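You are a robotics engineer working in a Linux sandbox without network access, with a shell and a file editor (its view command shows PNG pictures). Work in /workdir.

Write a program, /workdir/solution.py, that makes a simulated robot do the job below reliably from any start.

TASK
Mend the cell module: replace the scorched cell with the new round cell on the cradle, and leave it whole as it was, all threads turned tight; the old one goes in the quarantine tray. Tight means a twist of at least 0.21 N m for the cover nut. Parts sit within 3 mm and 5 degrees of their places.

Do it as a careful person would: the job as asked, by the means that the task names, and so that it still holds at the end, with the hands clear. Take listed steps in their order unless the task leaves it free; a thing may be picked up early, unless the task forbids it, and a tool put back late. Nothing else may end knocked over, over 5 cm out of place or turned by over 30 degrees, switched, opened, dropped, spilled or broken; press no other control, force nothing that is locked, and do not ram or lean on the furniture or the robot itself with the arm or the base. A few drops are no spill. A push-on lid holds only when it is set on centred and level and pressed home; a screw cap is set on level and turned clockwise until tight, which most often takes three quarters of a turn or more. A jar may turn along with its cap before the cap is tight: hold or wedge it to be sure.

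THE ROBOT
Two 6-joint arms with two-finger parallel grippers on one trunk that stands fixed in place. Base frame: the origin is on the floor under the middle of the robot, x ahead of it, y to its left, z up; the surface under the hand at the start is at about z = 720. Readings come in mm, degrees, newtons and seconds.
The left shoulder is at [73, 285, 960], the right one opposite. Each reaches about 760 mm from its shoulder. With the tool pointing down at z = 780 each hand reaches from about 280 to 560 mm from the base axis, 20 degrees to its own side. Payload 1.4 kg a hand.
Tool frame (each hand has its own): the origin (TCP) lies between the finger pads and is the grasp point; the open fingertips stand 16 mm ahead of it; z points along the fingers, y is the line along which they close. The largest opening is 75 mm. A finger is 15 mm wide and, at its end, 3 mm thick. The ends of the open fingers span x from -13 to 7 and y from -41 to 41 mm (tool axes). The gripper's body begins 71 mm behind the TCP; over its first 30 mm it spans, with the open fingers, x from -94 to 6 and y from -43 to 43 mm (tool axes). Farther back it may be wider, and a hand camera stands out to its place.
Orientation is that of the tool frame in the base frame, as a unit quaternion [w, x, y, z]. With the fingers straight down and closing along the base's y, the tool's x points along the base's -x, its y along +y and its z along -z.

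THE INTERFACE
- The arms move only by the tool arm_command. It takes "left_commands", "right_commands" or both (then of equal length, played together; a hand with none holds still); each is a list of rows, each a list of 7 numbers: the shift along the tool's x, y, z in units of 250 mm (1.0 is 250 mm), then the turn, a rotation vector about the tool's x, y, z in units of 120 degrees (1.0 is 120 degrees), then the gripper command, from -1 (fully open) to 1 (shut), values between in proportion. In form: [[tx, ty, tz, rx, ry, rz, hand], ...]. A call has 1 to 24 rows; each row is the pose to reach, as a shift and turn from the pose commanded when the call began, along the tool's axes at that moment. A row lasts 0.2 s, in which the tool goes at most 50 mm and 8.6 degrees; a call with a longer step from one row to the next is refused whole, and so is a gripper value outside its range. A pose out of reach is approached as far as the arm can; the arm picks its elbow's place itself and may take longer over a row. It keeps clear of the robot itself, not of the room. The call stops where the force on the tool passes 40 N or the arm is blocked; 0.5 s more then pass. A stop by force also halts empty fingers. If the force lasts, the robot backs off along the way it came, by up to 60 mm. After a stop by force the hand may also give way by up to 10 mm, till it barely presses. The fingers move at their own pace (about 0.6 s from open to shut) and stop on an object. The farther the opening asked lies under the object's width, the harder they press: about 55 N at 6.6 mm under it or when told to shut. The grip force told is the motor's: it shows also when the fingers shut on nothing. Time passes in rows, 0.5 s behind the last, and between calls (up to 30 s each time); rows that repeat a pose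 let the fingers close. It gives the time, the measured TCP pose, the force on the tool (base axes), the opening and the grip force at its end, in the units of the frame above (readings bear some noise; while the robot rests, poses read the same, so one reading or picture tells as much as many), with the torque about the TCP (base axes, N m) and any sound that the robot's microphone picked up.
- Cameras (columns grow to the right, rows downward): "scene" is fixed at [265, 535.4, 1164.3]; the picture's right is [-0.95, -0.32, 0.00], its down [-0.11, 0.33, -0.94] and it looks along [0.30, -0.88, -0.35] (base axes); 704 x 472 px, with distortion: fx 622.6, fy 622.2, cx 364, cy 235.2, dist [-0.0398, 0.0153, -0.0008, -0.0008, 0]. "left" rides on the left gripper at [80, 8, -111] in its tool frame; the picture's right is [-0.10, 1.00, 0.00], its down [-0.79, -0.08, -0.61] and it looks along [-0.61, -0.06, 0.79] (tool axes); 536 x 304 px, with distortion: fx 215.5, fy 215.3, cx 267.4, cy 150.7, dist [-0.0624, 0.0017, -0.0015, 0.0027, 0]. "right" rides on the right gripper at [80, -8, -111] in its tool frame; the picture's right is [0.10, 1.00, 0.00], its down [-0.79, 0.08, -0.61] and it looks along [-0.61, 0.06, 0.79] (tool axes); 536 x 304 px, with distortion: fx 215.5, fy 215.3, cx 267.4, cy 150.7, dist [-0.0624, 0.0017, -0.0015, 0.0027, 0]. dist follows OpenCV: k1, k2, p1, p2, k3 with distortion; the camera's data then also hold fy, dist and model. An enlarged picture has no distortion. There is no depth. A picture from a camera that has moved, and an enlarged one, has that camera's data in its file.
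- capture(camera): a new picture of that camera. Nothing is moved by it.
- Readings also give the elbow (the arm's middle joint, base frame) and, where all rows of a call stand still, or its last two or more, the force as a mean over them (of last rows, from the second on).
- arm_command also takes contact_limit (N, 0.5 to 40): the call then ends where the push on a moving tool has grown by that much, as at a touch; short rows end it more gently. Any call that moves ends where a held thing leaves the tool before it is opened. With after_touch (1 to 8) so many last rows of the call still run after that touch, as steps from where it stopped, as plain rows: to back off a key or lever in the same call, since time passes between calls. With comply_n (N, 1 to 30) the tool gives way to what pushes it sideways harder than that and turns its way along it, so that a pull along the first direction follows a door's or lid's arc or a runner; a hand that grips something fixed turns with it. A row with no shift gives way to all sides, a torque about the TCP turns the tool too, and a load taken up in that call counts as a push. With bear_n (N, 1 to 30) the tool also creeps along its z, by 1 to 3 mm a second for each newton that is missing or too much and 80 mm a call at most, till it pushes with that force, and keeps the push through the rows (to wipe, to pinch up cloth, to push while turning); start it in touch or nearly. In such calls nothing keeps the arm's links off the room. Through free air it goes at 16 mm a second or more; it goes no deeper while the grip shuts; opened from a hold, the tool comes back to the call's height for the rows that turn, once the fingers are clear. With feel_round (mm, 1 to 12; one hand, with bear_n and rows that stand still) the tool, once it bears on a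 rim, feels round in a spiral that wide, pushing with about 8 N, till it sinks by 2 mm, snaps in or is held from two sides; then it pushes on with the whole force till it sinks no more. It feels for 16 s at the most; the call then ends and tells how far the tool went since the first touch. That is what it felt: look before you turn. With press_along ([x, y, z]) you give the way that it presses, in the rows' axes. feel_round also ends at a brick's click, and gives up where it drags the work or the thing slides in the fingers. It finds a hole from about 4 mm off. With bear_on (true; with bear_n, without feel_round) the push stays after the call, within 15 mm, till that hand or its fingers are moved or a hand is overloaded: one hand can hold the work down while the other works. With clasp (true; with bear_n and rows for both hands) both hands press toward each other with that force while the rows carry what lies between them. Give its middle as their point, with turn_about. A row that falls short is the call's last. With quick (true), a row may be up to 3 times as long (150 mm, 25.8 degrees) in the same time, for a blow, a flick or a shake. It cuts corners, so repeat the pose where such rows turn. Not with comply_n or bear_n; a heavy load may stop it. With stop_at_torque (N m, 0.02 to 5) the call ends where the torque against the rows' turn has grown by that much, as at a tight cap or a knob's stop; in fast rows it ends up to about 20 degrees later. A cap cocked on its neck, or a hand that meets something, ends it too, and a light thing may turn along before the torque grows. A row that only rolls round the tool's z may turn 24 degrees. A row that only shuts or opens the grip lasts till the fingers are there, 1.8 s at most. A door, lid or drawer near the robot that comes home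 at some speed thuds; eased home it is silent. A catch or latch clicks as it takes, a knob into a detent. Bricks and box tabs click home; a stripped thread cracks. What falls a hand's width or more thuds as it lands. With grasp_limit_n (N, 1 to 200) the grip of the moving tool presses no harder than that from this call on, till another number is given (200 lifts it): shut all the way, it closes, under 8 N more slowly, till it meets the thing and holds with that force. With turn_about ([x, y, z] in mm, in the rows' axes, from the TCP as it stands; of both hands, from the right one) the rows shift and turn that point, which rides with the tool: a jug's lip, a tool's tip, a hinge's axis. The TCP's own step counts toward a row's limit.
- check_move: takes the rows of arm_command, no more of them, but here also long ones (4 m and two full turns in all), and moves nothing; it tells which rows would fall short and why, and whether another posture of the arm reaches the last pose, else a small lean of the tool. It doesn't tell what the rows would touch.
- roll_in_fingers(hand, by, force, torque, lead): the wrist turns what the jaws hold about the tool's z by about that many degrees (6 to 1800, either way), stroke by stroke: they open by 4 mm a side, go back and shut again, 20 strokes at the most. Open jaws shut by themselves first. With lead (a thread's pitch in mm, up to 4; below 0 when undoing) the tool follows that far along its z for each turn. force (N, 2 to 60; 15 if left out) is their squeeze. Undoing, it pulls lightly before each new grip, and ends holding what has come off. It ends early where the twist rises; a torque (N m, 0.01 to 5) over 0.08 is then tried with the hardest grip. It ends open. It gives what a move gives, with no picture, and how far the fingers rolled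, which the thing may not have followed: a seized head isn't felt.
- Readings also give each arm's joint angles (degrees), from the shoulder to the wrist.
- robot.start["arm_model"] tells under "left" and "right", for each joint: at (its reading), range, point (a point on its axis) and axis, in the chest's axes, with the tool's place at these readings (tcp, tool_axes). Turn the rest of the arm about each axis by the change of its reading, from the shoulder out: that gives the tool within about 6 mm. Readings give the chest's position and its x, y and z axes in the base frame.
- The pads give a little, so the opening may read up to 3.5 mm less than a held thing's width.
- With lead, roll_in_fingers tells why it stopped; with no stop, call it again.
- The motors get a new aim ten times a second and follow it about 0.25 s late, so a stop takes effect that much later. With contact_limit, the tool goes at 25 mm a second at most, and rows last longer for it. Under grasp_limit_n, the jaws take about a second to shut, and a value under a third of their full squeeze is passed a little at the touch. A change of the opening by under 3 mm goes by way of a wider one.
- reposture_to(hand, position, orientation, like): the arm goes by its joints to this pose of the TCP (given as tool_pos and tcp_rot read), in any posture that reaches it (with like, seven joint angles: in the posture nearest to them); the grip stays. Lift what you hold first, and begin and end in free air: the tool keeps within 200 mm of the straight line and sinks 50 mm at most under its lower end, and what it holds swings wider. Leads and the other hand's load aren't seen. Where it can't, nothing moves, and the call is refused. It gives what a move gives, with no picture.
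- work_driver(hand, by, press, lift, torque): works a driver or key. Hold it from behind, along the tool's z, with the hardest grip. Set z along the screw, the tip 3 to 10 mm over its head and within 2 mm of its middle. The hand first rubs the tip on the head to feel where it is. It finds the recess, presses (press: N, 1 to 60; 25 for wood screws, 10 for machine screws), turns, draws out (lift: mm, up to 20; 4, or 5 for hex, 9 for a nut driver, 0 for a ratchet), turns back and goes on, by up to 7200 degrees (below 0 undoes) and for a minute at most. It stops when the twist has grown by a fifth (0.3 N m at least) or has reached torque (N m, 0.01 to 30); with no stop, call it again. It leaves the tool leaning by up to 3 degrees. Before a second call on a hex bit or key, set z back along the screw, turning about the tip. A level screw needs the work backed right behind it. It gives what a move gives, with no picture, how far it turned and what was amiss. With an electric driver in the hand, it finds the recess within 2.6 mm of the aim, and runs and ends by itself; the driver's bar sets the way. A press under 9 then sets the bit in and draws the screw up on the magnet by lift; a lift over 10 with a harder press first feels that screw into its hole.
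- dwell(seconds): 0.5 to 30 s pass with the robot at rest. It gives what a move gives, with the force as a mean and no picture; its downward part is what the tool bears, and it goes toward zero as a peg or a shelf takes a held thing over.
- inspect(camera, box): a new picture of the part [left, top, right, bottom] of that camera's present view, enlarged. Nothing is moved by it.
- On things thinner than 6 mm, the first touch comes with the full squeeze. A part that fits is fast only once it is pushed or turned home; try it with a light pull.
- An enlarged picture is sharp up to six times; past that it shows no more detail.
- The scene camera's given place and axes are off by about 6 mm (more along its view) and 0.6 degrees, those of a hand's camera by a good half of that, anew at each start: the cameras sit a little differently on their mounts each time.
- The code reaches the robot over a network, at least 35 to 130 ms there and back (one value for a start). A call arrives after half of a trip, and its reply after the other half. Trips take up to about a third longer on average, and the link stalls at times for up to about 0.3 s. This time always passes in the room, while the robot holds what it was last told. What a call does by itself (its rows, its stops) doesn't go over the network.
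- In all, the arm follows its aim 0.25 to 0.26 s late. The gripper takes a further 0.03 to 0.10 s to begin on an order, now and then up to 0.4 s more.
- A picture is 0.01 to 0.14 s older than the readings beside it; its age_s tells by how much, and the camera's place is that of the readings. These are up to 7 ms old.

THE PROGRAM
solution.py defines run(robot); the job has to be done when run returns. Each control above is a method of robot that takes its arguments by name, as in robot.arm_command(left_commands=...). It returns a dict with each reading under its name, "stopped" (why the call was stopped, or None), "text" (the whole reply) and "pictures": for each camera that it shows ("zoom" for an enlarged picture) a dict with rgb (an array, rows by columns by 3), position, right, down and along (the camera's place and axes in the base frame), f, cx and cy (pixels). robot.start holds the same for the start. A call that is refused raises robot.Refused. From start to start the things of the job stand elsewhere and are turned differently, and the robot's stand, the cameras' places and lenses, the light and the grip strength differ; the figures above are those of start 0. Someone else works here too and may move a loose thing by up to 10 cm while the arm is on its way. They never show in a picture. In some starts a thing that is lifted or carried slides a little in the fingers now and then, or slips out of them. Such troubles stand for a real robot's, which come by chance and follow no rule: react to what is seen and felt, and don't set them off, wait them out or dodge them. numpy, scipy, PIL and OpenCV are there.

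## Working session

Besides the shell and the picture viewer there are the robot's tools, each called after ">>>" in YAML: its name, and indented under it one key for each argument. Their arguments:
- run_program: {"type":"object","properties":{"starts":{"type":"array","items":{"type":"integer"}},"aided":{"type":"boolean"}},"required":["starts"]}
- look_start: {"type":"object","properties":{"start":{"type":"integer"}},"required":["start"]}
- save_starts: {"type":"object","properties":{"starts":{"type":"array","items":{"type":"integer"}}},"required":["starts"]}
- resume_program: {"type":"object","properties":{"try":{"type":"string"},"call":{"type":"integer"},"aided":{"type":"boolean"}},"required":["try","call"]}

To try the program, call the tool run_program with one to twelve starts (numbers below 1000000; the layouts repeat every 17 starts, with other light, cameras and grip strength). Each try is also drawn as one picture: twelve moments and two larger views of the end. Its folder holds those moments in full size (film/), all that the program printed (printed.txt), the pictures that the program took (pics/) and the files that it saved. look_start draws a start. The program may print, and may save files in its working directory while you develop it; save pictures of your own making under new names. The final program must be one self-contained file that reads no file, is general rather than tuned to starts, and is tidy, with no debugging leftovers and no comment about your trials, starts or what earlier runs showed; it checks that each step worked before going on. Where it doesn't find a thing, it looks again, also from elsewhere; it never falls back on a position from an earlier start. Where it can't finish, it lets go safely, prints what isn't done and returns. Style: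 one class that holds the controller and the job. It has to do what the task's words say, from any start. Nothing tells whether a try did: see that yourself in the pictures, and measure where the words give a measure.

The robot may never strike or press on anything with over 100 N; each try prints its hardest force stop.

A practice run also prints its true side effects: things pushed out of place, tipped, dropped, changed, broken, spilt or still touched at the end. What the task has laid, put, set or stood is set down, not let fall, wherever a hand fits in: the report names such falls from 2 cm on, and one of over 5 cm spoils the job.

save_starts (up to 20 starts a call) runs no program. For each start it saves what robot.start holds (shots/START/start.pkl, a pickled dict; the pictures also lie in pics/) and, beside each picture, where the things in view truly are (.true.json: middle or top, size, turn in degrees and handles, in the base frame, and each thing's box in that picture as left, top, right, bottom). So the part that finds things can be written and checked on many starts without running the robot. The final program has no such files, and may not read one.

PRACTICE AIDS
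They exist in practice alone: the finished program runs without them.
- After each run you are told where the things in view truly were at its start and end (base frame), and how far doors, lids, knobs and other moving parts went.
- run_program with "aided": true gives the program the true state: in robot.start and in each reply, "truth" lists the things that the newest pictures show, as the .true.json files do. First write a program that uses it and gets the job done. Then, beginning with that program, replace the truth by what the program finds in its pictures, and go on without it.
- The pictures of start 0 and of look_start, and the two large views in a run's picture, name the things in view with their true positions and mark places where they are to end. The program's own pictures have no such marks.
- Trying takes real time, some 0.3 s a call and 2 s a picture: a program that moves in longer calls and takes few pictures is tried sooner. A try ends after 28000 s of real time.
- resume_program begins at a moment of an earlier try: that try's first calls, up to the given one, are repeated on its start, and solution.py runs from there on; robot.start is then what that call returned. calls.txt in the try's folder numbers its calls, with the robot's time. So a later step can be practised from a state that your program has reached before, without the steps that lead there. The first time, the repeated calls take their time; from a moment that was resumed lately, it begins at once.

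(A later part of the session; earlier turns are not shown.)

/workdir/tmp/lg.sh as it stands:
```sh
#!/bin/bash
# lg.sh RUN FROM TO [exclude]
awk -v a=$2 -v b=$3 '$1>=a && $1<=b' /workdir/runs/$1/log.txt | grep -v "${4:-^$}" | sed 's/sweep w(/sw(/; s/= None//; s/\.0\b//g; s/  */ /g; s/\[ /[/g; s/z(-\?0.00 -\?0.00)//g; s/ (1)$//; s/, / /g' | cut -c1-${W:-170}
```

```bash
cd /workdir; cat src/70_handle.py src/72_line.py src/75_nuts.py
```

```text
    # ------------------------------------------------------------ picking and placing

    def move(self, arm, pose, pace=8.0):
        if not self.slide(arm, pose, pace):
            raise Trouble(f"the {arm.name} hand was stopped: {self.reason}")

    def close(self, arm, name, grasp):
        self.grip(arm, grasp.width - 12)
        if not -5 < arm.gap - grasp.width < 2.5:
            raise Trouble(f"the fingers missed the {name}")

    def hold(self, arm, name, grasp, pose):
        """Note that the hand has a part, which has this pose."""
        arm.held = SimpleNamespace(name=name, grasp=inv(self.tool(arm)) @ pose, width=grasp.width, opening=grasp.opening)
        self.note(name, pose, "hand")

    def check_hold(self, arm):
        """Make sure that the hand still has its part, and measure how that sits in the fingers."""
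        held, kind, tool = arm.held, kind_of(arm.held.name), self.tool(arm)
        if arm.gap < held.width - 6:
            raise Trouble(f"the {held.name} slipped out of the fingers")
        view = self.snap(arm, carry(tool @ held.grasp, corners(kind.look)), 10)
        axes = np.abs(held.grasp[:3, :3].T)
        spread = np.r_[axes @ (4, 0.7, 4), np.minimum(axes @ (1, 6, 1), (9, 9, 9 if held.name == "lid" else 0.01))]
        middle = carry(held.grasp, kind.middle)
        centred = shift(y=-middle[1]) @ held.grasp

        def best(guesses):
            return max((fit_edges(view, kind.look, guess, spread, 4, (), kind.middle) for guess in guesses),
                       key=lambda fit: fit.count * fit.support)

        fit = best([tool @ centred])
        if fit.support < 0.9:
            fit = best(tool @ shift(x, 0, z) @ centred for x in (-5, 0, 5) for z in (-5, 0, 5, 10))
        if held.name == "lid":
            fit = best(fit.pose @ shift(x) for x in (0, -SLOT_PITCH, SLOT_PITCH))
        if fit.support > 0.6:
            held.grasp = inv(tool) @ fit.pose
        return fit.support > 0.6

    def take(self, arm, name, grasp):
        """Grip a part and lift it clear; False if it was not where it was expected."""
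        planned = self.where(name)
        tool, lift = self.best_tool(arm, name, planned, grasp)[1], self.lift_at(name, planned)
        self.grip(arm, grasp.opening)
        self.go(arm, solve(arm, tool @ shift(z=-35)))
        seen = self.locate(arm, name)
        if seen is None:
            return False
        tool, spare = seen @ inv(planned) @ tool, grasp.opening - grasp.width
        for back in (24, 0):
            self.move(arm, tool @ shift(z=-back), 5)
            self.settle(arm, tool @ shift(z=-back), across=min(1.5, spare / 6), depth=1.2 + back / 6, tilt=1.5)
        before = self.tool(arm)
        self.close(arm, name, grasp)
        self.hold(arm, name, grasp, self.tool(arm) @ inv(before) @ seen)
        tool = seen @ inv(arm.held.grasp)
        for rise in np.linspace(0, lift, 4)[1:]:
            self.move(arm, shift(z=rise) @ tool, 5)
        self.check_hold(arm)
        return True

    def tool_for(self, arm, pose):
        """The cost and the best pose of the tool that sets the held part down at a pose; it may sit a little deep."""
        held, hand = arm.held, hand_balls(arm.held.opening)
        lowest = (carry(pose @ inv(held.grasp), hand[:, :3])[:, 2] - hand[:, 3]).min()
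        slack = shift(z=4 + np.clip(TABLE + 1 - lowest, 0, 8))
        cost, tool = self.best_tool(arm, held.name, slack @ pose, Grasp(inv(held.grasp), held.width, held.opening))
        return cost, inv(slack) @ tool

    def hover(self, arm, pose, aside=(0, 0, 0)):
        """Carry the held part over a pose; returns that pose, turned about the part's axis as suits the arm best."""
        held = arm.held
        tool = self.tool_for(arm, pose)[1]
        self.go(arm, solve(arm, shift(*(aside + Z * self.lift_at(held.name, pose))) @ tool))
        pose = tool @ held.grasp
        self.check_hold(arm)
        return pose

    def lower(self, arm, pose, beyond=15.0):
        """Lower the held part to a pose and past it till it bears; returns how far above the pose it came to rest."""
        tool = pose @ inv(arm.held.grasp)
        for depth in np.arange(0, beyond + 1, 4.0):
            self.move(arm, shift(z=-depth) @ tool, 3)
            over = self.tool(arm)[2, 3] - tool[2, 3]
            if over + depth > 5.5:
                break
        return over

    def let_go(self, arm, opening):
        """Take the strain off the arm, then open the fingers."""
        self.send(arm, [arm.joints] * 2)
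        self.grip(arm, opening)

    def release(self, arm):
        """Let go of the held part and draw back."""
        held, arm.held = arm.held, None
        self.note(held.name, self.tool(arm) @ held.grasp)
        roomy = self.room(arm, arm.joints, [held.name], held.opening + 10) > min(3, self.room(arm, arm.joints, [held.name], held.opening) - 1)
        self.let_go(arm, held.opening + 10 * roomy)
        for length in (14, 24):
            self.draw_back(arm, length)

    def set_down(self, arm, pose):
        """Set the held part on the table or in the tray, and see that it stays."""
        name = arm.held.name
        self.move(arm, shift(z=6) @ pose @ inv(arm.held.grasp), 5)
        self.settle(arm, shift(z=5) @ pose @ inv(arm.held.grasp), across=3, depth=3, tilt=1.0, tries=4)
        self.lower(arm, pose)
        self.release(arm)
        self.things[name].pose = resting(name, self.things[name].pose, carry(pose, kind_of(name).middle)[2])
        if self.examine(arm, name) is None:
            self.search(name)

    def handiest(self, arm, goals):
        """Of poses with their costs, the best one for the held part as it sits in the fingers, or None."""
        best = (np.inf, None)
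        for pose, cost in sorted(goals, key=lambda goal: goal[1]):
            if cost + 2 < best[0] and norm((carry(pose, kind_of(arm.held.name).middle) - arm.root)[:2]) < 720:
                best = min(best, (cost + self.tool_for(arm, pose)[0], pose), key=lambda choice: choice[0])
        return best[1]

    def put_aside(self, arm):
        """Set the held part on the handiest free spot."""
        pose = self.handiest(arm, self.rests(arm.held.name, self.tool(arm)[:3, 3]))
        if pose is None:
            raise Trouble(f"there is no free spot for the {arm.held.name}")
        self.set_down(arm, self.hover(arm, pose))

    def fetch(self, name, goals, grasps, **limits):
        """Take a part with an arm and a grasp that can bring it to a goal; goals gives their poses and costs anew."""
        for _ in range(8):
            if self.things[name].place == "lost":
                self.search(name)
            leg = self.plan(name, goals(), grasps, **limits)
            if self.take(leg.arm, name, leg.grasp):
                end = self.handiest(leg.arm, [(leg.end, 0.0)])
                if end is None and leg.final:
                    end = self.handiest(leg.arm, goals())
                if end is None:
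                    self.put_aside(leg.arm)
                elif leg.final:
                    return leg.arm, end
                else:
                    self.set_down(leg.arm, self.hover(leg.arm, end))
        raise Trouble(f"the {name} could not be picked up")

    # ------------------------------------------------------------ lining a held part up with the module

    def take_post(self, arm, known, size):
        """Bring the other arm's camera to where it adds most to what is known of the held part's place."""
        other, name, pose = self.other(arm), arm.held.name, self.tool(arm) @ arm.held.grasp
        look, screens = kind_of(name).look, self.screens(name, other.name)
        posts = self.viewpoints(other, carry(pose, corners(look)), 5000, 70, 380, 14)
        posts = posts[self.room(other, posts) > 40]
        eyes, best = (forward(other, posts) @ other.mount)[:, :3, 3], []
        weights = sight_weight(eyes - carry(pose, foot_of(name, pose)), size)
        for index in np.argsort(level_doubt(known + weights))[:80]:
            points = carry(pose, edges(look, carry(inv(pose), eyes[index]))[::3, :3])
            share = unscreened(points, eyes[index], screens).mean()
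            if share > 0.45:
                best.append((level_doubt(known + share ** 2 * weights[index]), index))
        for _, index in sorted(best)[:5]:
            if self.route(other, posts[index]) is not None:
                self.travel(other, posts[index])
                return True
        return False

    def compare(self, arm, viewer):
        """The held part's pose in the module's axes, and the ray to it, from one picture of both; or None."""
        name, module = arm.held.name, self.things["module"].pose
        kind, pose = kind_of(name), self.tool(arm) @ arm.held.grasp
        foot = carry(pose, foot_of(name, pose))
        around = foot + [(x, y, z) for x in (-45, 45) for y in (-45, 45) for z in (-30, 0)]
        view = self.snap(viewer, np.vstack([carry(pose, corners(kind.look)), carry(module, corners(BASE)) if name == "lid" else around]))
        offsets = np.vstack([np.zeros(3), 5 * np.eye(3), -5 * np.eye(3)])

        def best(name, shape, guess, spread, pivot):
            screens = self.screens(name, viewer.name)
            return max((fit_edges(view, shape, shift(*offset) @ guess, spread, 3, screens, carry(inv(guess), pivot)) for offset in offsets),
                       key=lambda fit: fit.count * fit.support)

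        base = best("module", self.look_of("module"), module, (4, 4, 4, 0.1, 0.1, 2), foot)
        part = best(name, kind.look, pose, (4, 4, 4, 0.5, 0.5, 1 if name == "lid" else 0.01), foot)
        if min(base.support, part.support) < 0.6 or base.count < 40 or part.count < 15:
            return None
        return inv(base.pose) @ part.pose, foot - view.pose[:3, 3]

    def line_up(self, arm, seat, mouth, scatter=0.0):
        """Bring the held part just over the mouth of its seat, by pictures from several sides; returns the seat's true pose."""
        name, grasp, module = arm.held.name, arm.held.grasp, self.things["module"].pose
        foot, size = foot_of(name, seat), 27.0 if name in NUTS else 55.0
        self.move(arm, shift(z=mouth + 10) @ module @ seat @ inv(grasp), 6)
        known, pull, turns = np.diag([0.1, 0.1, 0.3]), np.zeros(3), []
        for look in range(name == "lid", 4):
            if look and (level_doubt(known) < 0.65 or not self.take_post(arm, known, size)):
                break
            seen = self.compare(arm, self.other(arm) if look else arm)
            if seen is not None:
                measured, believed = (pose @ shift(*foot) for pose in (module @ seen[0], self.tool(arm) @ grasp))
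                weight = sight_weight(seen[1], size)
                known, pull = known + weight, pull + weight @ (measured - believed)[:3, 3]
                turns.append(angles(measured[:3, :3] @ believed[:3, :3].T))
        self.park(self.other(arm))
        rotation = turn(np.mean(turns, 0)) if name == "lid" and turns else np.eye(3)
        believed = self.tool(arm) @ grasp @ shift(*foot)
        measured = frame(rotation @ believed[:3, :3], believed[:3, 3] + np.linalg.solve(known, pull))
        pose = shift(*scatter * unit(self.random.normal(size=3) * (1, 1, 0))) @ believed @ inv(measured) @ module @ seat
        self.move(arm, shift(z=mouth + 4) @ pose @ inv(grasp), 4)
        self.settle(arm, shift(z=mouth + 3) @ pose @ inv(grasp), carry(grasp, foot), across=0.5, depth=1.5, tilt=0.5 if name == "lid" else 0.9)
        return pose

    # ------------------------------------------------------------ the nuts

    def headings(self, arm, name, foot, grasp):
        """The longest run of headings at which a hand fits to a nut with the elbow well bent, and the elbow's angles."""
        yaws = heading(foot - arm.root) + np.arange(-110, 111, 5.0)
        tools = np.array([frame(turn(Z * yaw), foot + 2 * Z) for yaw in yaws]) @ grasp.pose
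        elbow = np.nan_to_num(solve(arm, shift(z=20) @ tools)[:, 2])
        good = (self.ease(arm, name, tools, grasp.opening, 20) > 4) & (elbow > 39)
        run = max(np.split(np.arange(len(yaws)), np.flatnonzero(~good)), key=len)[1:]
        return yaws[run], elbow[run]

    def strokes(self, name):
        """The work on a nut: the arm and the lean that give the longest strokes, and how far the nut has risen."""
        foot, choices = carry(self.things["module"].pose, (NUTS[name], 0, LID_TOP)), []
        for arm in self.arms:
            for lean in (8, 13, 18, 24, 30, 36, 42, 48):
                yaws, elbow = self.headings(arm, name, foot, nut_grasp(lean))
                if len(yaws) > 8:
                    choices.append((np.ptp(yaws) - 1.5 * lean + 3 * min(52, elbow.max()), arm, nut_grasp(lean), yaws.mean()))
        if not choices:
            raise Trouble(f"no arm can turn the {name}")
        _, arm, grasp, yaw = max(choices, key=lambda choice: choice[0])
        rise = self.things[name].pose[2, 3] - LID_TOP if name in self.fitted() else THREAD
        return SimpleNamespace(name=name, arm=arm, grasp=grasp, foot=foot, rise=rise, yaw=yaw)

    def find_stud(self, work):
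        """See where the stud leaves the lid, and set the ends of the strokes and the last heading that is far from stretched."""
        work.foot = carry(self.module_seen(work.arm), (NUTS[work.name], 0, LID_TOP))
        yaws, elbow = self.headings(work.arm, work.name, work.foot, work.grasp)
        if len(yaws) < 6:
            raise Trouble(f"there is no room to turn the {work.name}")
        work.low, work.high, work.easy = yaws[0], yaws[-1], yaws[elbow > min(54, elbow.max() - 2)][-1]

    @staticmethod
    def nut_tool(work, above=0.0, yaw=None):
        """The tool's pose at a nut on its stud."""
        return frame(turn(Z * (work.yaw if yaw is None else yaw)), work.foot + Z * (work.rise + above)) @ work.grasp.pose

    def sweep(self, work, yaw, opening=None, above=0.0, step=19.0):
        """Swing the hand about the stud to a heading: with the fingers opened, or else turning the nut.

        It goes slower where the arm's big joints have to move much, since they would rock the module.
        """
        climb, shares = 0.0 if opening else PITCH * (yaw - work.yaw) / 360, np.linspace(0, 1, 60)

        def joints(shares):
            return solve(work.arm, np.array([self.nut_tool(work, above + share * climb, work.yaw + share * (yaw - work.yaw))
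                                             for share in shares]))

        moves = np.abs(np.diff(joints(shares)[:, :5], axis=0)).max(1)
        if not np.isfinite(moves).all():
            raise Trouble(f"the hand cannot follow the {work.name}")
        rows = np.r_[0, np.cumsum(np.maximum(moves / (8.0 if opening else 3.5), abs(yaw - work.yaw) / 59 / step) + 1e-6)]
        count = int(rows[-1]) + 1
        shares = np.interp(np.r_[0.3, np.arange(1, count), count - 0.3, count] / count, rows / rows[-1], shares)
        if not self.follow(work.arm, joints(shares), opening, quick=step > 8):
            raise Trouble(f"the hand was stopped at the {work.name}: {self.reason}")
        work.yaw, work.rise = yaw, work.rise + climb
        if work.name in self.fitted():
            self.things[work.name].pose[2, 3] = LID_TOP + work.rise

    def come_to_nut(self, work):
        """Bring the open fingers round a nut on its stud."""
        self.grip(work.arm, work.grasp.opening + 4)
        self.go(work.arm, solve(work.arm, self.nut_tool(work, 30)))
        self.find_stud(work)
        self.move(work.arm, self.nut_tool(work))

    def regrip(self, work, end):
        """Open, swing back to the "low" or "high" end of the strokes and close on the nut again."""
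        arm = work.arm
        if norm((self.tool(arm) - self.nut_tool(work))[:2, 3]) > 3:
            self.let_go(arm, work.grasp.opening)
            self.find_stud(work)
            self.move(arm, self.nut_tool(work))
        self.sweep(work, getattr(work, end), work.grasp.opening)
        if not self.settle(arm, self.nut_tool(work), across=1.8, depth=2.5, tilt=2.5, tries=4):
            self.anchor(arm)
            self.find_stud(work)
            self.move(arm, self.nut_tool(work))
            self.settle(arm, self.nut_tool(work), across=1.8, depth=2.5, tilt=2.5, tries=4)
        self.close(arm, work.name, work.grasp)

    def leave_nut(self, work):
        self.let_go(work.arm, work.grasp.opening + 4)
        self.move(work.arm, self.nut_tool(work, 22))

    def comes_off(self, work):
        """Pull lightly at the gripped nut; True if the hand parts from the module, which may be lifted along."""
        arm, start = work.arm, self.tool(work.arm)

        def height():
            seen = self.examine(arm, "module")
            return self.tool(arm)[2, 3] - (work.foot if seen is None else carry(seen, (NUTS[work.name], 0, LID_TOP)))[2]

        before = height()
        self.move(arm, shift(z=12.5) @ start)
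        if self.tool(arm)[2, 3] - start[2, 3] > 4.5 and height() - before > 5:
            return True
        self.move(arm, start, 5)
        return False

    def remove_nut(self, name):
        if name in self.fitted():
            work = self.strokes(name)
            self.come_to_nut(work)
            while True:
                if work.rise > 2 * THREAD:
                    raise Trouble(f"the {name} does not come off")
                self.regrip(work, "low")
                grasp = inv(self.tool(work.arm)) @ self.nut_tool(work) @ inv(work.grasp.pose)
                self.sweep(work, work.high)
                if work.rise > THREAD - 0.3 and self.comes_off(work):
                    break
            self.hold(work.arm, name, work.grasp, self.tool(work.arm) @ grasp)
            self.move(work.arm, self.nut_tool(work, 20))
            self.check_hold(work.arm)
            self.put_aside(work.arm)
        if self.things[name].place == "lost":
            self.search(name)

    def start_nut(self, work):
        """Fetch a nut, set it on its stud and turn it till its thread has caught."""
        arm, grasp, middle = work.arm, work.grasp, work.yaw
        self.fetch(work.name, lambda: [(frame(None, work.foot + Z * THREAD), 0.0)], [grasp] + nut_grasps(), last=(arm, grasp))
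        for attempt in range(5):
            work.yaw, work.rise, work.grasp = middle, THREAD, grasp
            self.go(arm, solve(arm, self.nut_tool(work, 22)))
            self.find_stud(work)
            work.yaw = work.easy
            self.go(arm, solve(arm, self.nut_tool(work, 22)))
            self.check_hold(arm)
            tool = inv(arm.held.grasp)
            work.grasp = grasp._replace(pose=spin(-Z * heading(-tool[:3, 0])) @ tool)
            seat = inv(self.things["module"].pose) @ self.nut_tool(work) @ arm.held.grasp
            work.foot = self.line_up(arm, seat, STUD_TOP - LID_TOP - THREAD, 0.4 * attempt * (attempt > 1))[:3, 3] - Z * THREAD
            for above in (0, -7):
                self.move(arm, self.nut_tool(work, above), 2)
            self.sweep(work, work.low, above=-8, step=7)
            if not self.comes_off(work):
                arm.held, work.grasp = None, grasp
                return self.note(work.name, shift(NUTS[work.name], 0, LID_TOP + work.rise), "module", nut_on_stud(NUTS[work.name]))
        raise Trouble(f"the {work.name} does not catch on its stud")

    def fit_nut(self, name):
        """Run a nut down till it is about to bear: tightened alone, it would lever the lid up."""
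        work, clear = self.strokes(name), 0.5 if set(NUTS) - {name} < set(self.fitted()) else 0.15
        if name in self.fitted():
            self.come_to_nut(work)
        else:
            self.start_nut(work)
        while work.rise > clear + 0.03:
            self.regrip(work, "high")
            self.sweep(work, max(work.low, work.high - 360 * (work.rise - clear) / PITCH))
            self.drag.setdefault(name, []).append(work.arm.moment[2])
        self.leave_nut(work)

    def turns_along(self, work, start):
        """Whether the module has turned away from this pose with the nut."""
        seen = self.examine(work.arm, "module")
        return seen is not None and wrap(heading(start[:3, 0]) - heading(seen[:3, 0])) > 4

    def tighten(self, name, torque):
        """Turn a nut in small steps till it resists with this torque over what it took to run it down."""
        work, drag = self.strokes(name), np.clip(np.median(self.drag.get(name, 0)), WRIST_FRICTION, 0.3)
        self.come_to_nut(work)
        while work.rise > -2.5:
            self.regrip(work, "high")
            felt, looked, start = [0.0], work.yaw, self.things["module"].pose
            while work.yaw > work.low + 2:
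                step = 2.5 if len(felt) < 4 else np.clip(100 * (torque - felt[-1]), 3, 20)
                self.sweep(work, max(work.low, work.yaw - step), above=-5, step=4)
                felt.append(work.arm.moment[2] - drag)
                if min(felt[-2:]) > torque or felt[-1] > torque + 0.12:
                    return self.leave_nut(work)
                if felt[-1] > 0.7 * TIGHT and looked - work.yaw > 15:
                    looked = work.yaw
                    if self.turns_along(work, start):
                        self.leave_nut(work)
                        if max(felt) > TIGHT:
                            return
                        raise Trouble(f"the module turns along before the {name} is tight")
            self.let_go(work.arm, work.grasp.opening)
        raise Trouble(f"the {name} does not get tight")
```

```bash
cd /workdir; cat src/80_job.py src/99_run.py
```

```text
    # ------------------------------------------------------------ the job

    def remove_lid(self):
        if self.things["lid"].place == "module":
            arm, pose = self.fetch("lid", lambda: self.rests("lid", self.where("lid")[:3, 3]), lid_grasps())
            self.set_down(arm, self.hover(arm, pose))
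        if self.things["lid"].place == "lost":
            self.search("lid")

    def find_scorched(self):
        """See which cell is scorched and which way up each one stands."""
        module = self.things["module"]
        seats = np.array([shift(x, 0, POCKET_FLOOR + 35) for x in POCKETS])
        for arm in sorted(self.arms, key=lambda arm: norm(arm.root - module.pose[:3, 3])):
            close = self.viewpoints(arm, carry(module.pose, corners(module.shape)), 2500, 110, 260)
            across = carry(inv(module.pose), (forward(arm, close) @ arm.mount)[:, :3, 3])
            for joints in close[np.argsort(-np.abs(unit(across - 45 * Z)[:, 1]))[:3]]:
                self.go(arm, joints)
                seen = self.locate(arm, "module")
                if seen is None:
                    continue
                brown, green, red = (paint_share(module.view, seen @ seats, heights, paint) for heights, paint in
                                     (((-8, 0, 8), "brown"), ((-8, 0, 8), "green"), ((21, 26, 31), "red")))
                scorched, red_up = (brown - green).argmax(), red > 0.5
                if brown[scorched] > 0.4 and np.delete(green, scorched).min() > 0.5 and np.abs(red - 0.5).min() > 0.2:
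                    cells = [cell_in_pocket(x, up) for x, up in zip(POCKETS, red_up)]
                    self.seat, self.seated = standing(seats[scorched, :3, 3], red_up[scorched]), cells.pop(scorched)
                    module.shape = join(BASE, pocket_rim(POCKETS[scorched]), *cells)
                    self.note("old cell", self.seat, "module", self.seated)
                    return
        raise Trouble("no cell looks scorched")

    def tray_rests(self):
        tray = self.things["tray"].pose
        return ([(tray @ standing((x, y, TRAY_FLOOR + 35), red_up), np.hypot(x, 2 * y) / 15)
                 for x in (-28, 0, 28) for y in (-13, 0, 13) for red_up in (True, False)]
                + [(tray @ lying((0, y, TRAY_FLOOR + 16), yaw), 5.0) for y in (-10, 0, 10) for yaw in (0, 180)])

    def in_tray(self, name):
        place = carry(inv(self.things["tray"].pose), self.where(name)[:3, 3])
        return self.things[name].place == "table" and abs(place[0]) < 55 and abs(place[1]) < 42

    def quarantine(self):
        if not self.in_tray("old cell"):
            arm, pose = self.fetch("old cell", self.tray_rests, cell_grasps())
            pose = inv(self.things["tray"].pose) @ self.hover(arm, pose)
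            tray = self.locate(arm, "tray")
            if tray is None:
                raise Trouble("the tray has been moved")
            self.set_down(arm, self.things["tray"].pose @ pose)
        if not self.in_tray("old cell"):
            raise Trouble("the old cell is not in the tray")

    def ease_down(self, arm, pose, mouth):
        """Lower the held part through the mouth of its seat, stirring it where it binds; False if it does not go home."""
        grasp, point = arm.held.grasp, foot_of(arm.held.name, pose)
        over, jams, stuck = mouth + 1, 0, False
        while over > (4.0 if arm.held.name == "lid" and jams < 3 else 6.0):
            shares = np.linspace(0, 1, 16 if stuck else 4)[1:]
            radii, phases = stuck * (1 + 0.6 * jams) * np.sin(np.pi * shares) ** 0.5, 11 * shares + 2.4 * jams
            heights = over + 4 * stuck - shares * (9 + stuck * (4 + 1.5 * jams))
            poses = [shift(radius * np.cos(phase), radius * np.sin(phase), height) @ pose
                     @ spin(Z * 0.45 * radius * np.sin(0.7 * phase)) for radius, phase, height in zip(radii, phases, heights)]
            if not self.follow(arm, solve(arm, np.array(poses) @ inv(grasp))):
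                raise Trouble(f"the {arm.held.name} was stopped on its way in")
            before, over = over, carry(self.tool(arm) @ grasp, point)[2] - carry(pose, point)[2]
            stuck = before - over < 3.0
            jams += stuck
            if over > mouth - 2 or jams > 6:
                return False
        self.lower(arm, pose)
        return True

    def mate(self, arm, seat, mouth):
        """Put the held part into its seat on the module, which it enters so far above that."""
        for attempt in range(6):
            pose = self.line_up(arm, seat, mouth, 0.4 * attempt * (attempt > 1))
            if self.ease_down(arm, pose, mouth):
                return
            self.move(arm, shift(z=mouth + 9) @ pose @ inv(arm.held.grasp), 3)
        raise Trouble(f"the {arm.held.name} does not go home")

    def leave_fitted(self, arm, pose, shape=None):
        """Let go of a part at this pose on the module, and see that it sits there."""
        name = arm.held.name
        self.release(arm)
        self.note(name, pose, "module", shape)
        self.module_seen(arm)
        self.confirm(arm, name, self.things["module"].pose)
        if name not in self.fitted():
            raise Trouble(f"the {name} is not at its place")

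    def fit_cell(self):
        if self.things["new cell"].place != "module":
            arm, pose = self.fetch("new cell", lambda: [(self.things["module"].pose @ self.seat, 0.0)], cell_grasps(), steepest=20)
            seat = inv(self.things["module"].pose) @ self.hover(arm, pose)
            self.module_seen(arm)
            self.mate(arm, seat, POCKET_RIM - POCKET_FLOOR)
            self.leave_fitted(arm, self.seat, self.seated)

    def fit_lid(self):
        """The lid hides the module from the hand's camera, so that looks first with the lid held aside."""
        if self.things["lid"].place != "module":
            arm, pose = self.fetch("lid", lambda: [(self.things["module"].pose, 0.0)], lid_grasps())
            self.hover(arm, pose, 110 * pose[:3, 1] * np.sign(pose[:3, 1] @ (arm.root - pose[:3, 3])) + 6 * Z)
            self.module_seen(arm)
            self.mate(arm, np.eye(4), STUD_TOP - LID_BOTTOM)
            self.leave_fitted(arm, np.eye(4))

    def face(self, name):
        """Bring a hand's camera to where it sees the whole of a thing; returns its arm."""
        thing = self.things[name]
        for arm in sorted(self.arms, key=lambda arm: norm(arm.root - thing.pose[:3, 3])):
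            close = self.viewpoints(arm, carry(thing.pose, corners(self.look_of(name))), 2500, 110, 260)
            if len(close):
                self.go(arm, close[np.abs(close - arm.joints).sum(1).argmin()])
                return arm
        raise Trouble(f"no camera can be brought to the {name}")

    def look_over_module(self):
        """See where the module stands, and which of the parts that should be on it are there."""
        arm = self.face("module")
        if self.locate(arm, "module") is None:
            arm = self.face("module")
            self.module_seen(arm)
        for name in self.fitted():
            if name not in PAINT or "lid" not in self.fitted():
                self.confirm(arm, name, self.things["module"].pose)

    def check_job(self):
        self.look_over_module()
        missing = {"new cell", "lid", *NUTS} - set(self.fitted())
        if missing:
            raise Trouble(f"the module lacks its {' and '.join(missing)}")
        for name in ("tray", "old cell"):
            self.locate(self.face(name), name)
        self.quarantine()

    def free_hand(self, arm):
        """Set down what the hand holds, or let go of what is fixed or gone, and draw back."""
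        held, start = arm.held, self.tool(arm)
        if held and arm.gap > held.width - 6:
            lift = self.lift_at(held.name, start @ held.grasp)
            self.slide(arm, shift(z=lift) @ start)
            if self.tool(arm)[2, 3] - start[2, 3] > lift - 11:
                return self.put_aside(arm)
            self.slide(arm, start)
        if held:
            arm.held, self.things[held.name].place = None, "lost"
            self.things[held.name].pose = resting(held.name, start @ held.grasp, TABLE + 16)
        self.grip(arm, max(arm.opening, arm.gap + 18))
        if self.room(arm, arm.joints, alone=True) < 20:
            self.draw_back(arm, 38)

    def recover(self):
        for arm in self.arms:
            self.anchor(arm)
            self.free_hand(arm)
        if "new cell" in self.things:
            self.look_over_module()

    def persist(self, what, step, tries=5):
        """Do a step, putting things in order and trying again after a mishap; True if it got done."""
        for attempt in range(tries):
            try:
                if attempt:
                    self.recover()
                step()
                return True
            except (Trouble, self.robot.Refused) as trouble:
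                print(f"Trouble with {what}: {trouble}")
        return False

    def withdraw(self):
        for arm in self.arms:
            self.free_hand(arm)
        for arm in sorted(self.arms, key=lambda arm: arm.read_pose[2, 3]):
            self.park(arm)

    def steps(self):
        return [("looking over the table", self.survey),
                *((f"taking the {name} off", lambda name=name: self.remove_nut(name)) for name in NUTS),
                ("taking the lid off", self.remove_lid),
                ("finding the scorched cell", self.find_scorched),
                ("putting the scorched cell in the tray", self.quarantine),
                ("fitting the new cell", self.fit_cell),
                ("putting the lid back", self.fit_lid),
                *((f"putting the {name} back", lambda name=name: self.fit_nut(name)) for name in NUTS),
                *((f"tightening the {name}", lambda name=name, share=share: self.tighten(name, share * TIGHT))
                  for name, share in (("right nut", 0.8), ("left nut", 1.6), ("right nut", 1.6))),
                ("checking the job", self.check_job)]

    def work(self):
        steps = self.steps()
        while steps and self.persist(*steps[0]):
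            steps.pop(0)
        self.persist("drawing the hands back", self.withdraw, 2)
        print("Not done: " + ", ".join(what for what, _ in steps) if steps else "The module is mended.")


def run(robot):
    CellModuleRepair(robot).work()
```

```bash
cd /workdir; W=200 tmp/lg.sh 041_start18 265 294; echo; W=200 tmp/lg.sh 041_start29 225 282 settle; echo; W=200 tmp/lg.sh 041_start26 374 400
```

```text
265 670s examine R lid = <575.6 -403.9 648.3 h-91 z(-0.00 0.01)> [0.99 222] T[571 -406 742] y-92 t0
265 670s ===== 4 finding the scorched cell
268 678s examine R module = <530.8 -118.9 719.6 h-70.9 z(0.01 0.00)> [0.94 551] T[528 -125 776] y-72 t0
268 678s ===== 5 putting the scorched cell in the tray
268 678s plan old cell [24] [60] = plan R G(-20 w32) <464.1 89.8 759 h149.1 > final True legs 1 (0)
268 678s take> R old cell G(-20 w32)
272 687s examine R module = <530.2 -118.5 720.8 h-71 z(-0.00 -0.01)> [0.95 492] T[528 -125 776] y-72 t0
276 692s settle R = True err[0.4 -0.7 -1.5] [-0.2 -0.1 0.1] (3)
280 696s settle R = True err[-0.1 -1.6 -1. ] [-0.1 -0.2 0.1] (3)
281 697s close R old cell G(-20 w32) gap 31.3 52
285 703s check_hold R = True [0.98 143] mid[3.4 1.1 27.3] ax[0.33 0.01 0.94] gap 31.3 model[520.9 -103.3 840.8] T[520 -108 838] y-71 t180
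285 703s take = True (17)
285 703s hover> R <464.1 89.8 759 h149.1 >
287 708s check_hold R = True [0.99 145] mid[3.6 0.9 27.5] ax[0.33 0. 0.94] gap 31.3 model[463.9 92. 813.3] T[466 87 809] y-121 t179
287 708s hover = <464.1 89.8 759 h-120.9 > (2)
288 708s examine R tray = <451.5 107.5 722.2 h148.6 z(-0.01 0.01)> [0.79 69] T[452 100 737] y-32 t0
288 708s PRINT Trouble with putting the scorched cell in the tray: the tray has been moved
288 708s recover>
289 709s anchor L
291 711s anchor R
291 711s PRINT Trouble with putting the scorched cell in the tray: the right arm cannot reach there
291 711s recover>
292 712s anchor L
294 714s anchor R
294 714s PRINT Trouble with putting the scorched cell in the tray: the right arm cannot reach there
294 714s PRINT FAILED stage 5 from call 268 at 294

225 531s examine L module = <472.6 53.6 719.8 h-101.8 z(0.01 0.00)> [0.82 482] T[468 71 776] y-100 t0
225 531s ===== 5 putting the scorched cell in the tray
225 531s plan old cell [24] [60] = plan L G(0 w32) <395.6 271.9 759 h12.6 > final True legs 1 (0)
225 531s take> L old cell G(0 w32)
228 537s examine L module = <471.8 54.2 719.8 h-101.9 z(0.01 0.01)> [0.94 556] T[468 71 776] y-100 t0
233 544s close L old cell G(0 w32) gap 31.7 49
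237 550s check_hold L = True [0.98 136] mid[-2.8 -0.4 28.8] ax[-0.01 -0.02 1. ] gap 31.7 model[472.6 74.5 843.6] T[467 91 843] y-100 t180
237 550s take = True (12)
237 550s hover> L <395.6 271.9 759 h12.6 >
240 558s check_hold L = True [0.88 123] mid[-2.8 -0.5 28.3] ax[-0.01 -0.02 1. ] gap 31.7 model[394.3 270.6 808.6] T[382 283 809] y105 t180
240 558s hover = <395.6 271.9 759 h102.6 > (3)
241 558s examine L tray = <392.1 250.5 718.6 h12.9 > [0.74 73] T[380 264 737] y-165 t0
241 558s PRINT Trouble with putting the scorched cell in the tray: the tray has been moved
241 558s recover>
242 560s anchor L
243 562s put_aside> L
243 562s hover> L <300 0 755 h0 >
245 566s check_hold L = True [0.91 127] mid[-3. -0.5 28.3] ax[-0.01 -0.02 1. ] gap 31.5 model[300.1 1.4 785.4] T[297 15 783] y53 t179
245 566s hover = <300 -0 755 h50 > (2)
245 566s set_down> L <300 -0 755 h50 >
248 571s lower L = 2.8 err[-0.2 1.6 2.8] F[0.3 1.6 6. ] (2)
248 571s release> L
253 577s examine L old cell = <299.7 2.7 757.2 h-0 z(-0.01 -0.01)> [0.93 165] T[296 16 755] y52 t180
254 578s anchor R
255 579s look_over_module>
257 583s examine L module = <473.3 55 720 h-101.7 > [0.94 574] T[468 71 776] y-100 t0
257 583s plan old cell [24] [60] = plan L G(0 w32) <392.1 250.5 759 h12.9 > final True legs 1 (0)
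257 583s take> L old cell G(0 w32)
261 592s examine L old cell = <299.6 3 757.3 h-0 z(-0.00 -0.01)> [0.97 174] T[296 16 755] y52 t180
265 598s close L old cell G(0 w32) gap 31.5 50
269 602s check_hold L = True [0.92 130] mid[-3.7 0.2 31.2] ax[-0. -0. 1.] gap 31.5 model[298.3 5.7 784.9] T[296 17 783] y52 t179
269 602s take = True (12)
269 602s hover> L <392.1 250.5 759 h12.9 >
272 609s check_hold L = True [0.97 139] mid[-4.9 -0.7 33.1] ax[0. -0.01 1. ] gap 31.5 model[389.8 248.8 807.1] T[379 262 809] y-55 t179
272 609s hover = <392.1 250.5 759 h-107.1 > (3)
273 609s examine L tray = <392.6 247.7 718.3 h13.1 z(0.01 0.00)> [0.82 89] T[380 264 737] y-165 t0
273 609s set_down> L <392.7 247.8 759 h-106.9 >
277 616s lower L = -2.3 err[-2. -0.6 -2.3] F[-1.2 -2.2 6.4] (3)
277 616s release> L
282 622s examine L old cell = <389.8 247.4 759.7 h-0 z(0.00 -0.01)> [0.94 168] T[379 260 759] y-55 t180
282 622s ===== 6 fitting the new cell
282 622s plan new cell [1] [60] = plan R G(0 w70) <300 0 736 h-60 z(0.50 -0.87)> final False legs 3 (0)
282 622s take> R new cell G(0 w70)

374 728s measure ns new cell [5] = fit(0.98 121 <476.5 -23.3 767.1 h-85.8 z(-0.01 0.01)>) (0)
374 728s confirm R new cell [0.98 121] module<477.2 -23.6 765 h-85.8 >
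374 728s ===== 7 putting the lid back
374 728s plan lid [1] [20] = plan R G(-180 w54) <478.6 -42.3 720 h-85.8 > final True legs 1 (0)
374 728s take> R lid G(-180 w54)
378 738s examine R lid = <503.2 -602.3 647.7 h-105.7 > [1.00 238] T[505 -602 742] y-106 t0
381 741s settle R = True err[1.1 -0.2 0.9] [0.1 -0.4 -0. ] (2)
384 745s settle R = True err[-0.8 0.2 -0.7] [0.1 0. 0. ] (2)
385 746s close R lid G(-180 w54) gap 53.7 58
389 750s check_hold R = True [0.98 159] mid[-1.6 1. -0.1] ax[-0. -0. -1.] gap 53.7 model[502.4 -602. 769.3] T[504 -602 772] y-106 t0
389 750s take = True (15)
389 750s hover> R <478.6 -42.3 720 h-85.8 > [-109.7 -8.11 6. ]
392 756s check_hold R = True [0.93 157] mid[-1.3 0.3 5. ] ax[0.01 0. -1. ] gap 53.7 model[369.2 -46.7 861.4] T[368 -49 864] y-86 t0
392 756s hover = <478.6 -42.3 720 h-85.8 > (3)
393 756s examine R module = <480.7 -41.6 721.3 h-85.8 z(0.01 -0.01)> [0.90 441] T[480 -45 776] y-86 t0
393 756s mate> R <0 0 0 h0 > 40
393 756s line_up> R <0 0 0 h0 > 40 0
393 756s PRINT Trouble with putting the lid back: the right arm cannot reach there
393 756s recover>
394 758s anchor L
396 760s anchor R
397 761s put_aside> R
397 761s hover> R <400 -350 648 h-85.8 >
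399 766s check_hold R = True [1.00 170] mid[-1.5 0.6 4.9] ax[0.01 -0. -1. ] gap 53.7 model[397.6 -348.7 766.9] T[398 -350 771] y-86 t0
399 766s hover = <400 -350 648 h-85.8 > (2)
399 766s set_down> R <400 -350 648 h-85.8 >
400 767s settle R = True err[-1.3 0.5 2.6] [0. 0.1 0. ] (0)
```

```bash
cd /workdir; W=200 tmp/lg.sh 041_start30 560 711 "settle\|close\|examine" | cut -c1-150 | awk 'NR<=110'
```

```text
562 1214s sw(R 36 -42..108 r4.78) -42.1 err[-2.3 1.1 0.5] J3 50 F[-10. -9. 1.] Mz 0.12 M[481 64 776] y-84 N[491 -30 838] y-7 (2)
563 1219s sw(R 36 -42..108 r4.78) 107.9 42 err[-0.3 0.5 -0.2] J3 49 F[-14. -4. -0.] Mz -0.06 M[481 64 776] y-84 N[492 -30 838] y-6
566 1230s sw(R 36 -42..108 r4.36) -42.1 err[-1.5 0.7 -0.3] J3 49 F[-10. -10. 0.] Mz 0.07 M[481 64 776] y-84 N[492 -30 838] y-154 (2)
567 1236s sw(R 36 -42..108 r4.36) 107.9 42 err[0.3 -0.1 -0.7] J3 50 F[-13. -3. -1.] Mz -0.04 M[481 64 776] y-84 N[492 -30 838] y-153
570 1247s sw(R 36 -42..108 r3.94) -42.1 err[-1.5 0.9 0.1] J3 50 F[-9. -10. 0.] Mz 0.12 M[481 64 776] y-84 N[492 -30 837] y59 (2)
571 1253s sw(R 36 -42..108 r3.94) 107.9 42 err[0.5 -0.1 -0. ] J3 49 F[-15. -3. 0.] Mz -0.08 M[481 64 776] y-84 N[492 -30 837] y60
574 1264s sw(R 36 -42..108 r3.53) -42.1 err[-2.1 1. 0.6] J3 49 F[-10. -10. 0.] Mz 0.11 M[481 64 776] y-84 N[492 -30 837] y-89 (2)
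575 1271s sw(R 36 -42..108 r3.53) 107.9 42 err[0.2 0. -0.4] J3 49 F[-14. -4. -1.] Mz -0.07 M[481 64 776] y-84 N[492 -30 837] y-88
578 1282s sw(R 36 -42..108 r3.11) -42.1 err[-1.7 0.9 0.3] J3 49 F[-9. -9. 0.] Mz 0.07 M[481 64 776] y-84 N[492 -30 837] y123 (2)
579 1288s sw(R 36 -42..108 r3.11) 107.9 42 err[-0.1 0.3 -0.6] J3 49 F[-15. -4. -2.] Mz -0.05 M[481 64 776] y-84 N[492 -30 837] y123
582 1299s sw(R 36 -42..108 r2.69) -42.1 err[-2. 0.8 -0. ] J3 49 F[-10. -10. -0.] Mz 0.10 M[481 64 776] y-84 N[492 -30 836] y-26 (2)
583 1305s sw(R 36 -42..108 r2.69) 107.9 42 err[0.7 0.2 -0.6] J3 50 F[-13. -3. 0.] Mz -0.07 M[481 64 776] y-84 N[492 -30 836] y-24
586 1316s sw(R 36 -42..108 r2.28) -42.1 err[-1.8 0.7 0.3] J3 49 F[-10. -10. -0.] Mz 0.13 M[481 63 776] y-84 N[492 -30 836] y-173 (2)
587 1322s sw(R 36 -42..108 r2.28) 107.9 42 err[0.4 0.1 -0.5] J3 49 F[-15. -4. -1.] Mz -0.05 M[481 63 776] y-84 N[492 -30 836] y-172
590 1333s sw(R 36 -42..108 r1.86) -42.1 err[-1.8 0.9 0.1] J3 49 F[-9. -10. 1.] Mz 0.11 M[481 63 776] y-84 N[492 -30 835] y39 (2)
591 1339s sw(R 36 -42..108 r1.86) 107.9 42 err[0.4 0.6 -0.4] J3 50 F[-15. -3. -1.] Mz -0.05 M[481 63 776] y-84 N[492 -30 835] y42
594 1350s sw(R 36 -42..108 r1.44) -42.1 err[-1.7 0.3 0.2] J3 49 F[-9. -10. 0.] Mz 0.10 M[481 63 776] y-84 N[491 -30 835] y-108 (2)
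595 1356s sw(R 36 -42..108 r1.44) 107.9 42 err[0.2 -0.2 -0.4] J3 49 F[-14. -3. -2.] Mz -0.05 M[481 63 776] y-84 N[492 -30 835] y-106
598 1367s sw(R 36 -42..108 r1.03) -42.1 err[-2.2 0.9 0.3] J3 50 F[-10. -11. -0.] Mz 0.12 M[481 63 776] y-84 N[491 -30 835] y104 (2)
599 1373s sw(R 36 -42..108 r1.03) 107.9 42 err[1. 0.1 -0.3] J3 49 F[-12. -3. -1.] Mz -0.11 M[481 63 776] y-84 N[492 -30 834] y106
602 1384s sw(R 36 -42..108 r0.61) -42.1 err[-2.3 1.2 0.3] J3 50 F[-8. -10. 0.] Mz 0.11 M[481 63 776] y-84 N[492 -30 834] y-43 (2)
603 1390s sw(R 36 -42..108 r0.61) 107.9 42 err[0.4 0.6 0.4] J3 50 F[-11. -2. 0.] Mz -0.05 M[481 63 776] y-84 N[492 -30 834] y-41
605 1395s sw(R 36 -42..108 r0.50) 67.9 err[-1. 1.1 2. ] J3 85 F[9. 3. 1.] Mz 0.05 M[481 63 776] y-84 N[492 -30 834] y-81
608 1399s ===== 10 tightening the right nut
608 1399s tighten> right nut 0.2
608 1399s strokes right nut = w(R 30 0. r0.50) (0)
613 1409s sw(R 30 -42..108 r0.50) 108 42 err[-0.2 1.2 -0.4] J3 46 F[-14. -5. -2.] Mz -0.07 M[481 63 776] y-84 N[492 -30 834] y-81
615 1412s sw(R 30 -42..108 r0.49) 105.5 err[-0.9 2.7 0.6] J3 49 F[13. 4. 2.] Mz 0.04 M[481 63 776] y-84 N[492 -30 834] y-83
616 1413s sw(R 30 -42..108 r0.49) 103 err[-0.4 1.8 0.5] J3 53 F[13. 6. 1.] Mz 0.11 M[481 63 776] y-84 N[492 -30 834] y-86
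617 1414s sw(R 30 -42..108 r0.48) 100.5 err[-0.8 2.6 0.7] J3 55 F[12. 4. 2.] Mz 0.11 M[481 63 776] y-84 N[492 -30 834] y-88
618 1417s sw(R 30 -42..108 r0.43) 82.7 err[-0.3 2.1 0.9] J3 69 F[11. 4. 1.] Mz 0.10 M[481 63 776] y-84 N[492 -30 834] y-106
619 1419s sw(R 30 -42..108 r0.38) 63.9 err[0.3 1.7 0.9] J3 78 F[8. 2. 0.] Mz 0.11 M[481 63 776] y-84 N[492 -30 834] y-124
620 1421s sw(R 30 -42..108 r0.33) 46.1 err[0.9 1. 0.8] J3 83 F[8. 4. 1.] Mz 0.09 M[481 63 776] y-84 N[492 -30 834] y-142
621 1423s sw(R 30 -42..108 r0.27) 26.3 err[0.9 0.3 0.6] J3 84 F[-4. -5. -2.] Mz 0.12 M[481 63 776] y-84 N[492 -30 834] y-162
622 1426s sw(R 30 -42..108 r0.23) 9.5 err[0.9 -0.4 -0. ] J3 81 F[-10. -7. 1.] Mz 0.11 M[481 63 776] y-84 N[492 -30 834] y-178
623 1428s sw(R 30 -42..108 r0.18) -8.3 err[0.8 -1. 0.2] J3 74 F[-9. -8. 1.] Mz 0.11 M[481 63 776] y-84 N[492 -30 834] y164
624 1430s sw(R 30 -42..108 r0.13) -26.1 err[0.7 -1.6 0.1] J3 62 F[-9. -9. 1.] Mz 0.10 M[481 63 776] y-84 N[492 -30 834] y147
625 1432s sw(R 30 -42..108 r0.08) -42 err[0.3 -1.8 0.3] J3 48 F[-9. -9. 1.] Mz 0.12 M[481 63 776] y-84 N[491 -30 834] y131
628 1439s sw(R 30 -42..108 r0.08) 108 42 err[0.4 0.6 0. ] J3 46 F[-15. -5. -1.] Mz -0.06 M[481 63 776] y-84 N[492 -30 834] y132
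630 1442s sw(R 30 -42..108 r0.08) 105.5 err[-0.8 1.8 1. ] J3 50 F[9. 4. 0.] Mz 0.04 M[481 63 776] y-84 N[492 -30 834] y129
631 1443s sw(R 30 -42..108 r0.07) 103 err[0.1 0.6 1. ] J3 52 F[9. 5. 1.] Mz 0.11 M[481 63 776] y-84 N[492 -30 834] y127
632 1445s sw(R 30 -42..108 r0.06) 100.5 err[-0.6 1.5 1.3] J3 55 F[12. 4. 2.] Mz 0.10 M[481 63 776] y-84 N[492 -30 834] y125
633 1447s sw(R 30 -42..108 r0.01) 81.7 err[-0.4 1.5 1.5] J3 70 F[10. 4. 1.] Mz 0.16 M[481 63 776] y-84 N[492 -30 833] y106
634 1449s sw(R 30 -42..108 r-0.03) 68.9 err[-0.2 1.2 1.4] J3 76 F[10. 3. 1.] Mz 0.11 M[481 63 776] y-84 N[492 -30 833] y93
635 1451s sw(R 30 -42..108 r-0.07) 51.1 err[0.3 0.4 1.3] J3 82 F[9. 3. 2.] Mz 0.13 M[481 63 776] y-84 N[492 -30 833] y76
636 1453s sw(R 30 -42..108 r-0.12) 35.3 err[0.4 -0.2 1.5] J3 83 F[8. 4. -0.] Mz 0.15 M[481 63 776] y-84 N[492 -30 833] y60
637 1455s sw(R 30 -42..108 r-0.16) 21.5 err[0. -0.5 0.7] J3 83 F[-9. -6. 2.] Mz 0.20 M[481 63 776] y-84 N[492 -30 833] y47
638 1457s sw(R 30 -42..108 r-0.18) 12.7 err[0.1 -0.5 0.5] J3 81 F[-10. -7. 2.] Mz 0.19 M[481 63 776] y-84 N[492 -30 833] y38
639 1459s sw(R 30 -42..108 r-0.21) 2.9 err[0.1 -0.8 0.6] J3 78 F[-8. -7. 2.] Mz 0.16 M[481 63 776] y-84 N[492 -30 833] y28
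640 1461s sw(R 30 -42..108 r-0.24) -9.9 err[-0.1 -0.8 0.7] J3 73 F[-8. -8. 1.] Mz 0.20 M[481 63 776] y-84 N[492 -30 833] y16
641 1463s sw(R 30 -42..108 r-0.27) -18.7 err[-0.1 -1.1 0.8] J3 68 F[-8. -8. 1.] Mz 0.24 M[481 63 776] y-84 N[492 -30 833] y7
642 1465s sw(R 30 -42..108 r-0.28) -23.5 err[-0.1 -1.2 0.8] J3 64 F[-9. -9. 1.] Mz 0.20 M[481 63 776] y-84 N[492 -30 833] y3
643 1466s sw(R 30 -42..108 r-0.31) -32.3 err[-0.3 -1.4 0.4] J3 57 F[-11. -9. 1.] Mz 0.20 M[481 63 776] y-84 N[492 -30 833] y-6
644 1468s sw(R 30 -42..108 r-0.33) -41.1 err[-0.3 -1.4 0.4] J3 49 F[-8. -9. -0.] Mz 0.23 M[481 63 776] y-84 N[492 -30 833] y-14
647 1475s sw(R 30 -42..108 r-0.33) 108 42 err[-0. 0.9 0.2] J3 46 F[-14. -5. -2.] Mz -0.06 M[481 63 776] y-84 N[492 -30 833] y-14
649 1478s sw(R 30 -42..108 r-0.34) 105.5 err[-1.1 2.4 1.3] J3 50 F[12. 4. 1.] Mz 0.21 M[481 63 776] y-84 N[492 -30 833] y-17
650 1479s sw(R 30 -42..108 r-0.34) 103 err[-0.6 1.7 1. ] J3 53 F[14. 5. 2.] Mz 0.27 M[481 63 776] y-84 N[492 -30 833] y-19
651 1481s sw(R 30 -42..108 r-0.35) 100.5 err[-0.8 2.2 1.1] J3 55 F[14. 5. 1.] Mz 0.26 M[481 63 776] y-84 N[492 -30 833] y-22
652 1482s sw(R 30 -42..108 r-0.36) 97.5 err[-0.2 0.9 1.4] J3 58 F[12. 4. 1.] Mz 0.27 M[481 63 776] y-84 N[492 -30 833] y-25
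653 1484s sw(R 30 -42..108 r-0.37) 94.5 err[-0.7 1.8 1.2] J3 60 F[13. 4. 2.] Mz 0.27 M[481 63 776] y-84 N[492 -30 833] y-27
654 1485s sw(R 30 -42..108 r-0.38) 91.5 err[-0.6 1.3 1.2] J3 64 F[13. 4. 1.] Mz 0.30 M[481 63 776] y-84 N[491 -30 833] y-31
656 1487s sw(R 30 -42..108 r-0.39) 88.5 err[-0.6 1.6 1.3] J3 65 F[12. 5. 1.] Mz 0.27 M[481 63 776] y-84 N[492 -30 833] y-33
657 1488s sw(R 30 -42..108 r-0.39) 85.5 err[-0.5 1.8 1.4] J3 67 F[12. 4. 2.] Mz 0.30 M[481 63 776] y-84 N[491 -30 833] y-36
658 1490s sw(R 30 -42..108 r-0.40) 82.5 err[-0.3 1.8 1.4] J3 69 F[11. 3. 1.] Mz 0.28 M[481 63 776] y-84 N[491 -30 833] y-39
659 1491s sw(R 30 -42..108 r-0.41) 79.5 err[-0.2 1.5 1.5] J3 71 F[12. 3. 1.] Mz 0.31 M[481 63 776] y-84 N[491 -30 833] y-42
660 1492s sw(R 30 -42..108 r-0.42) 76.5 err[-0.4 1.5 1.7] J3 73 F[12. 4. 1.] Mz 0.37 M[481 63 776] y-84 N[491 -30 833] y-45
663 1496s ===== 11 tightening the left nut
663 1496s tighten> left nut 0.3
663 1496s strokes left nut = w(L 8 0. r0.15) (0)
669 1511s sw(L 8 -123..92 r0.15) 92 42 err[-0.5 -1.7 -0.3] J3 81 F[7. -2. -1.] Mz -0.04 M[481 63 776] y-84 N[471 157 834] y170
671 1514s sw(L 8 -123..92 r0.14) 89.5 err[-0.7 -1.2 -1.1] J3 81 F[-3. 1. 5.] Mz 0.20 M[481 63 776] y-84 N[471 157 834] y168
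672 1515s sw(L 8 -123..92 r0.14) 87 err[-0.7 -0.4 -1.9] J3 81 F[-1. -1. 4.] Mz 0.17 M[481 63 776] y-84 N[471 157 834] y165
673 1516s sw(L 8 -123..92 r0.13) 84.5 err[-0.6 -1.4 -1.2] J3 81 F[-4. 1. 4.] Mz 0.18 M[481 63 776] y-84 N[471 157 834] y163
674 1519s sw(L 8 -123..92 r0.07) 64.5 err[-0.9 -0.3 -1.2] J3 80 F[-10. 2. 2.] Mz 0.29 M[481 63 776] y-84 N[471 157 834] y143
676 1521s sw(L 8 -123..92 r0.03) 47.9 err[-0.8 -0.2 -1.1] J3 80 F[-9. 2. 2.] Mz 0.41 M[481 63 776] y-84 N[471 157 834] y128
678 1523s sw(L 8 -123..92 r0.01) 43.3 err[-0.8 0.4 -1.3] J3 80 F[-7. 3. 3.] Mz 0.45 M[481 63 776] y-84 N[471 157 834] y123
679 1524s sw(L 8 -123..92 r0.01) 40.3 err[-0.5 0.6 -1.4] J3 80 F[-5. 2. 3.] Mz 0.42 M[481 63 776] y-84 N[471 157 834] y121
680 1526s sw(L 8 -123..92 r-0.00) 36.7 err[-0.6 0.4 -1.4] J3 80 F[-7. 2. 3.] Mz 0.47 M[481 63 776] y-84 N[471 157 834] y117
681 1527s sw(L 8 -123..92 r-0.01) 33.7 err[-0.4 0.4 -1.3] J3 80 F[-8. 4. 1.] Mz 0.52 M[481 63 776] y-84 N[472 157 834] y114
684 1531s ===== 12 tightening the right nut
684 1531s tighten> right nut 0.3
684 1531s strokes right nut = w(R 30 0. r-0.42) (0)
690 1546s sw(R 30 -42..108 r-0.42) 108 42 err[-0.3 1.2 0.1] J3 46 F[-15. -4. -2.] Mz -0.01 M[481 63 776] y-84 N[491 -30 833] y-45
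692 1549s sw(R 30 -42..108 r-0.43) 105.5 err[-1.1 1.4 1.1] J3 51 F[14. 6. 2.] Mz 0.44 M[481 63 776] y-84 N[491 -30 833] y-45
693 1550s sw(R 30 -42..108 r-0.43) 103 err[-0.5 1.8 0.8] J3 53 F[13. 4. 2.] Mz 0.41 M[481 63 776] y-84 N[491 -30 833] y-46
694 1552s sw(R 30 -42..108 r-0.44) 100.5 err[-1.1 3. 1.3] J3 55 F[13. 4. 2.] Mz 0.50 M[481 63 776] y-84 N[491 -30 833] y-47
695 1553s sw(R 30 -42..108 r-0.45) 97.5 err[-0.5 1.8 1. ] J3 58 F[12. 4. 1.] Mz 0.57 M[481 63 776] y-84 N[491 -30 833] y-49
698 1557s ===== 13 checking the job
698 1557s look_over_module>
702 1566s measure ns lid [5] = fit(0.99 267 <482.1 71.9 720.4 h-82.2 z(0.00 0.01)>) (0)
702 1566s confirm L lid [0.99 267] module<482.1 72.4 720 h-82.1 >
703 1566s measure ns left nut [5] = fit(0.94 66 <467.6 167.1 826 h-82.1 >) (0)
703 1566s confirm L left nut [0.94 66] module<469.1 165.5 824 h-82.1 >
704 1566s measure ns right nut [5] = fit(0.91 64 <493.6 -19.1 826.2 h-82.1 >) (0)
704 1566s confirm L right nut [0.91 64] module<495 -20.7 823.6 h-82.1 >
711 1579s PRINT done to 14 call 711 t 1578.9
```

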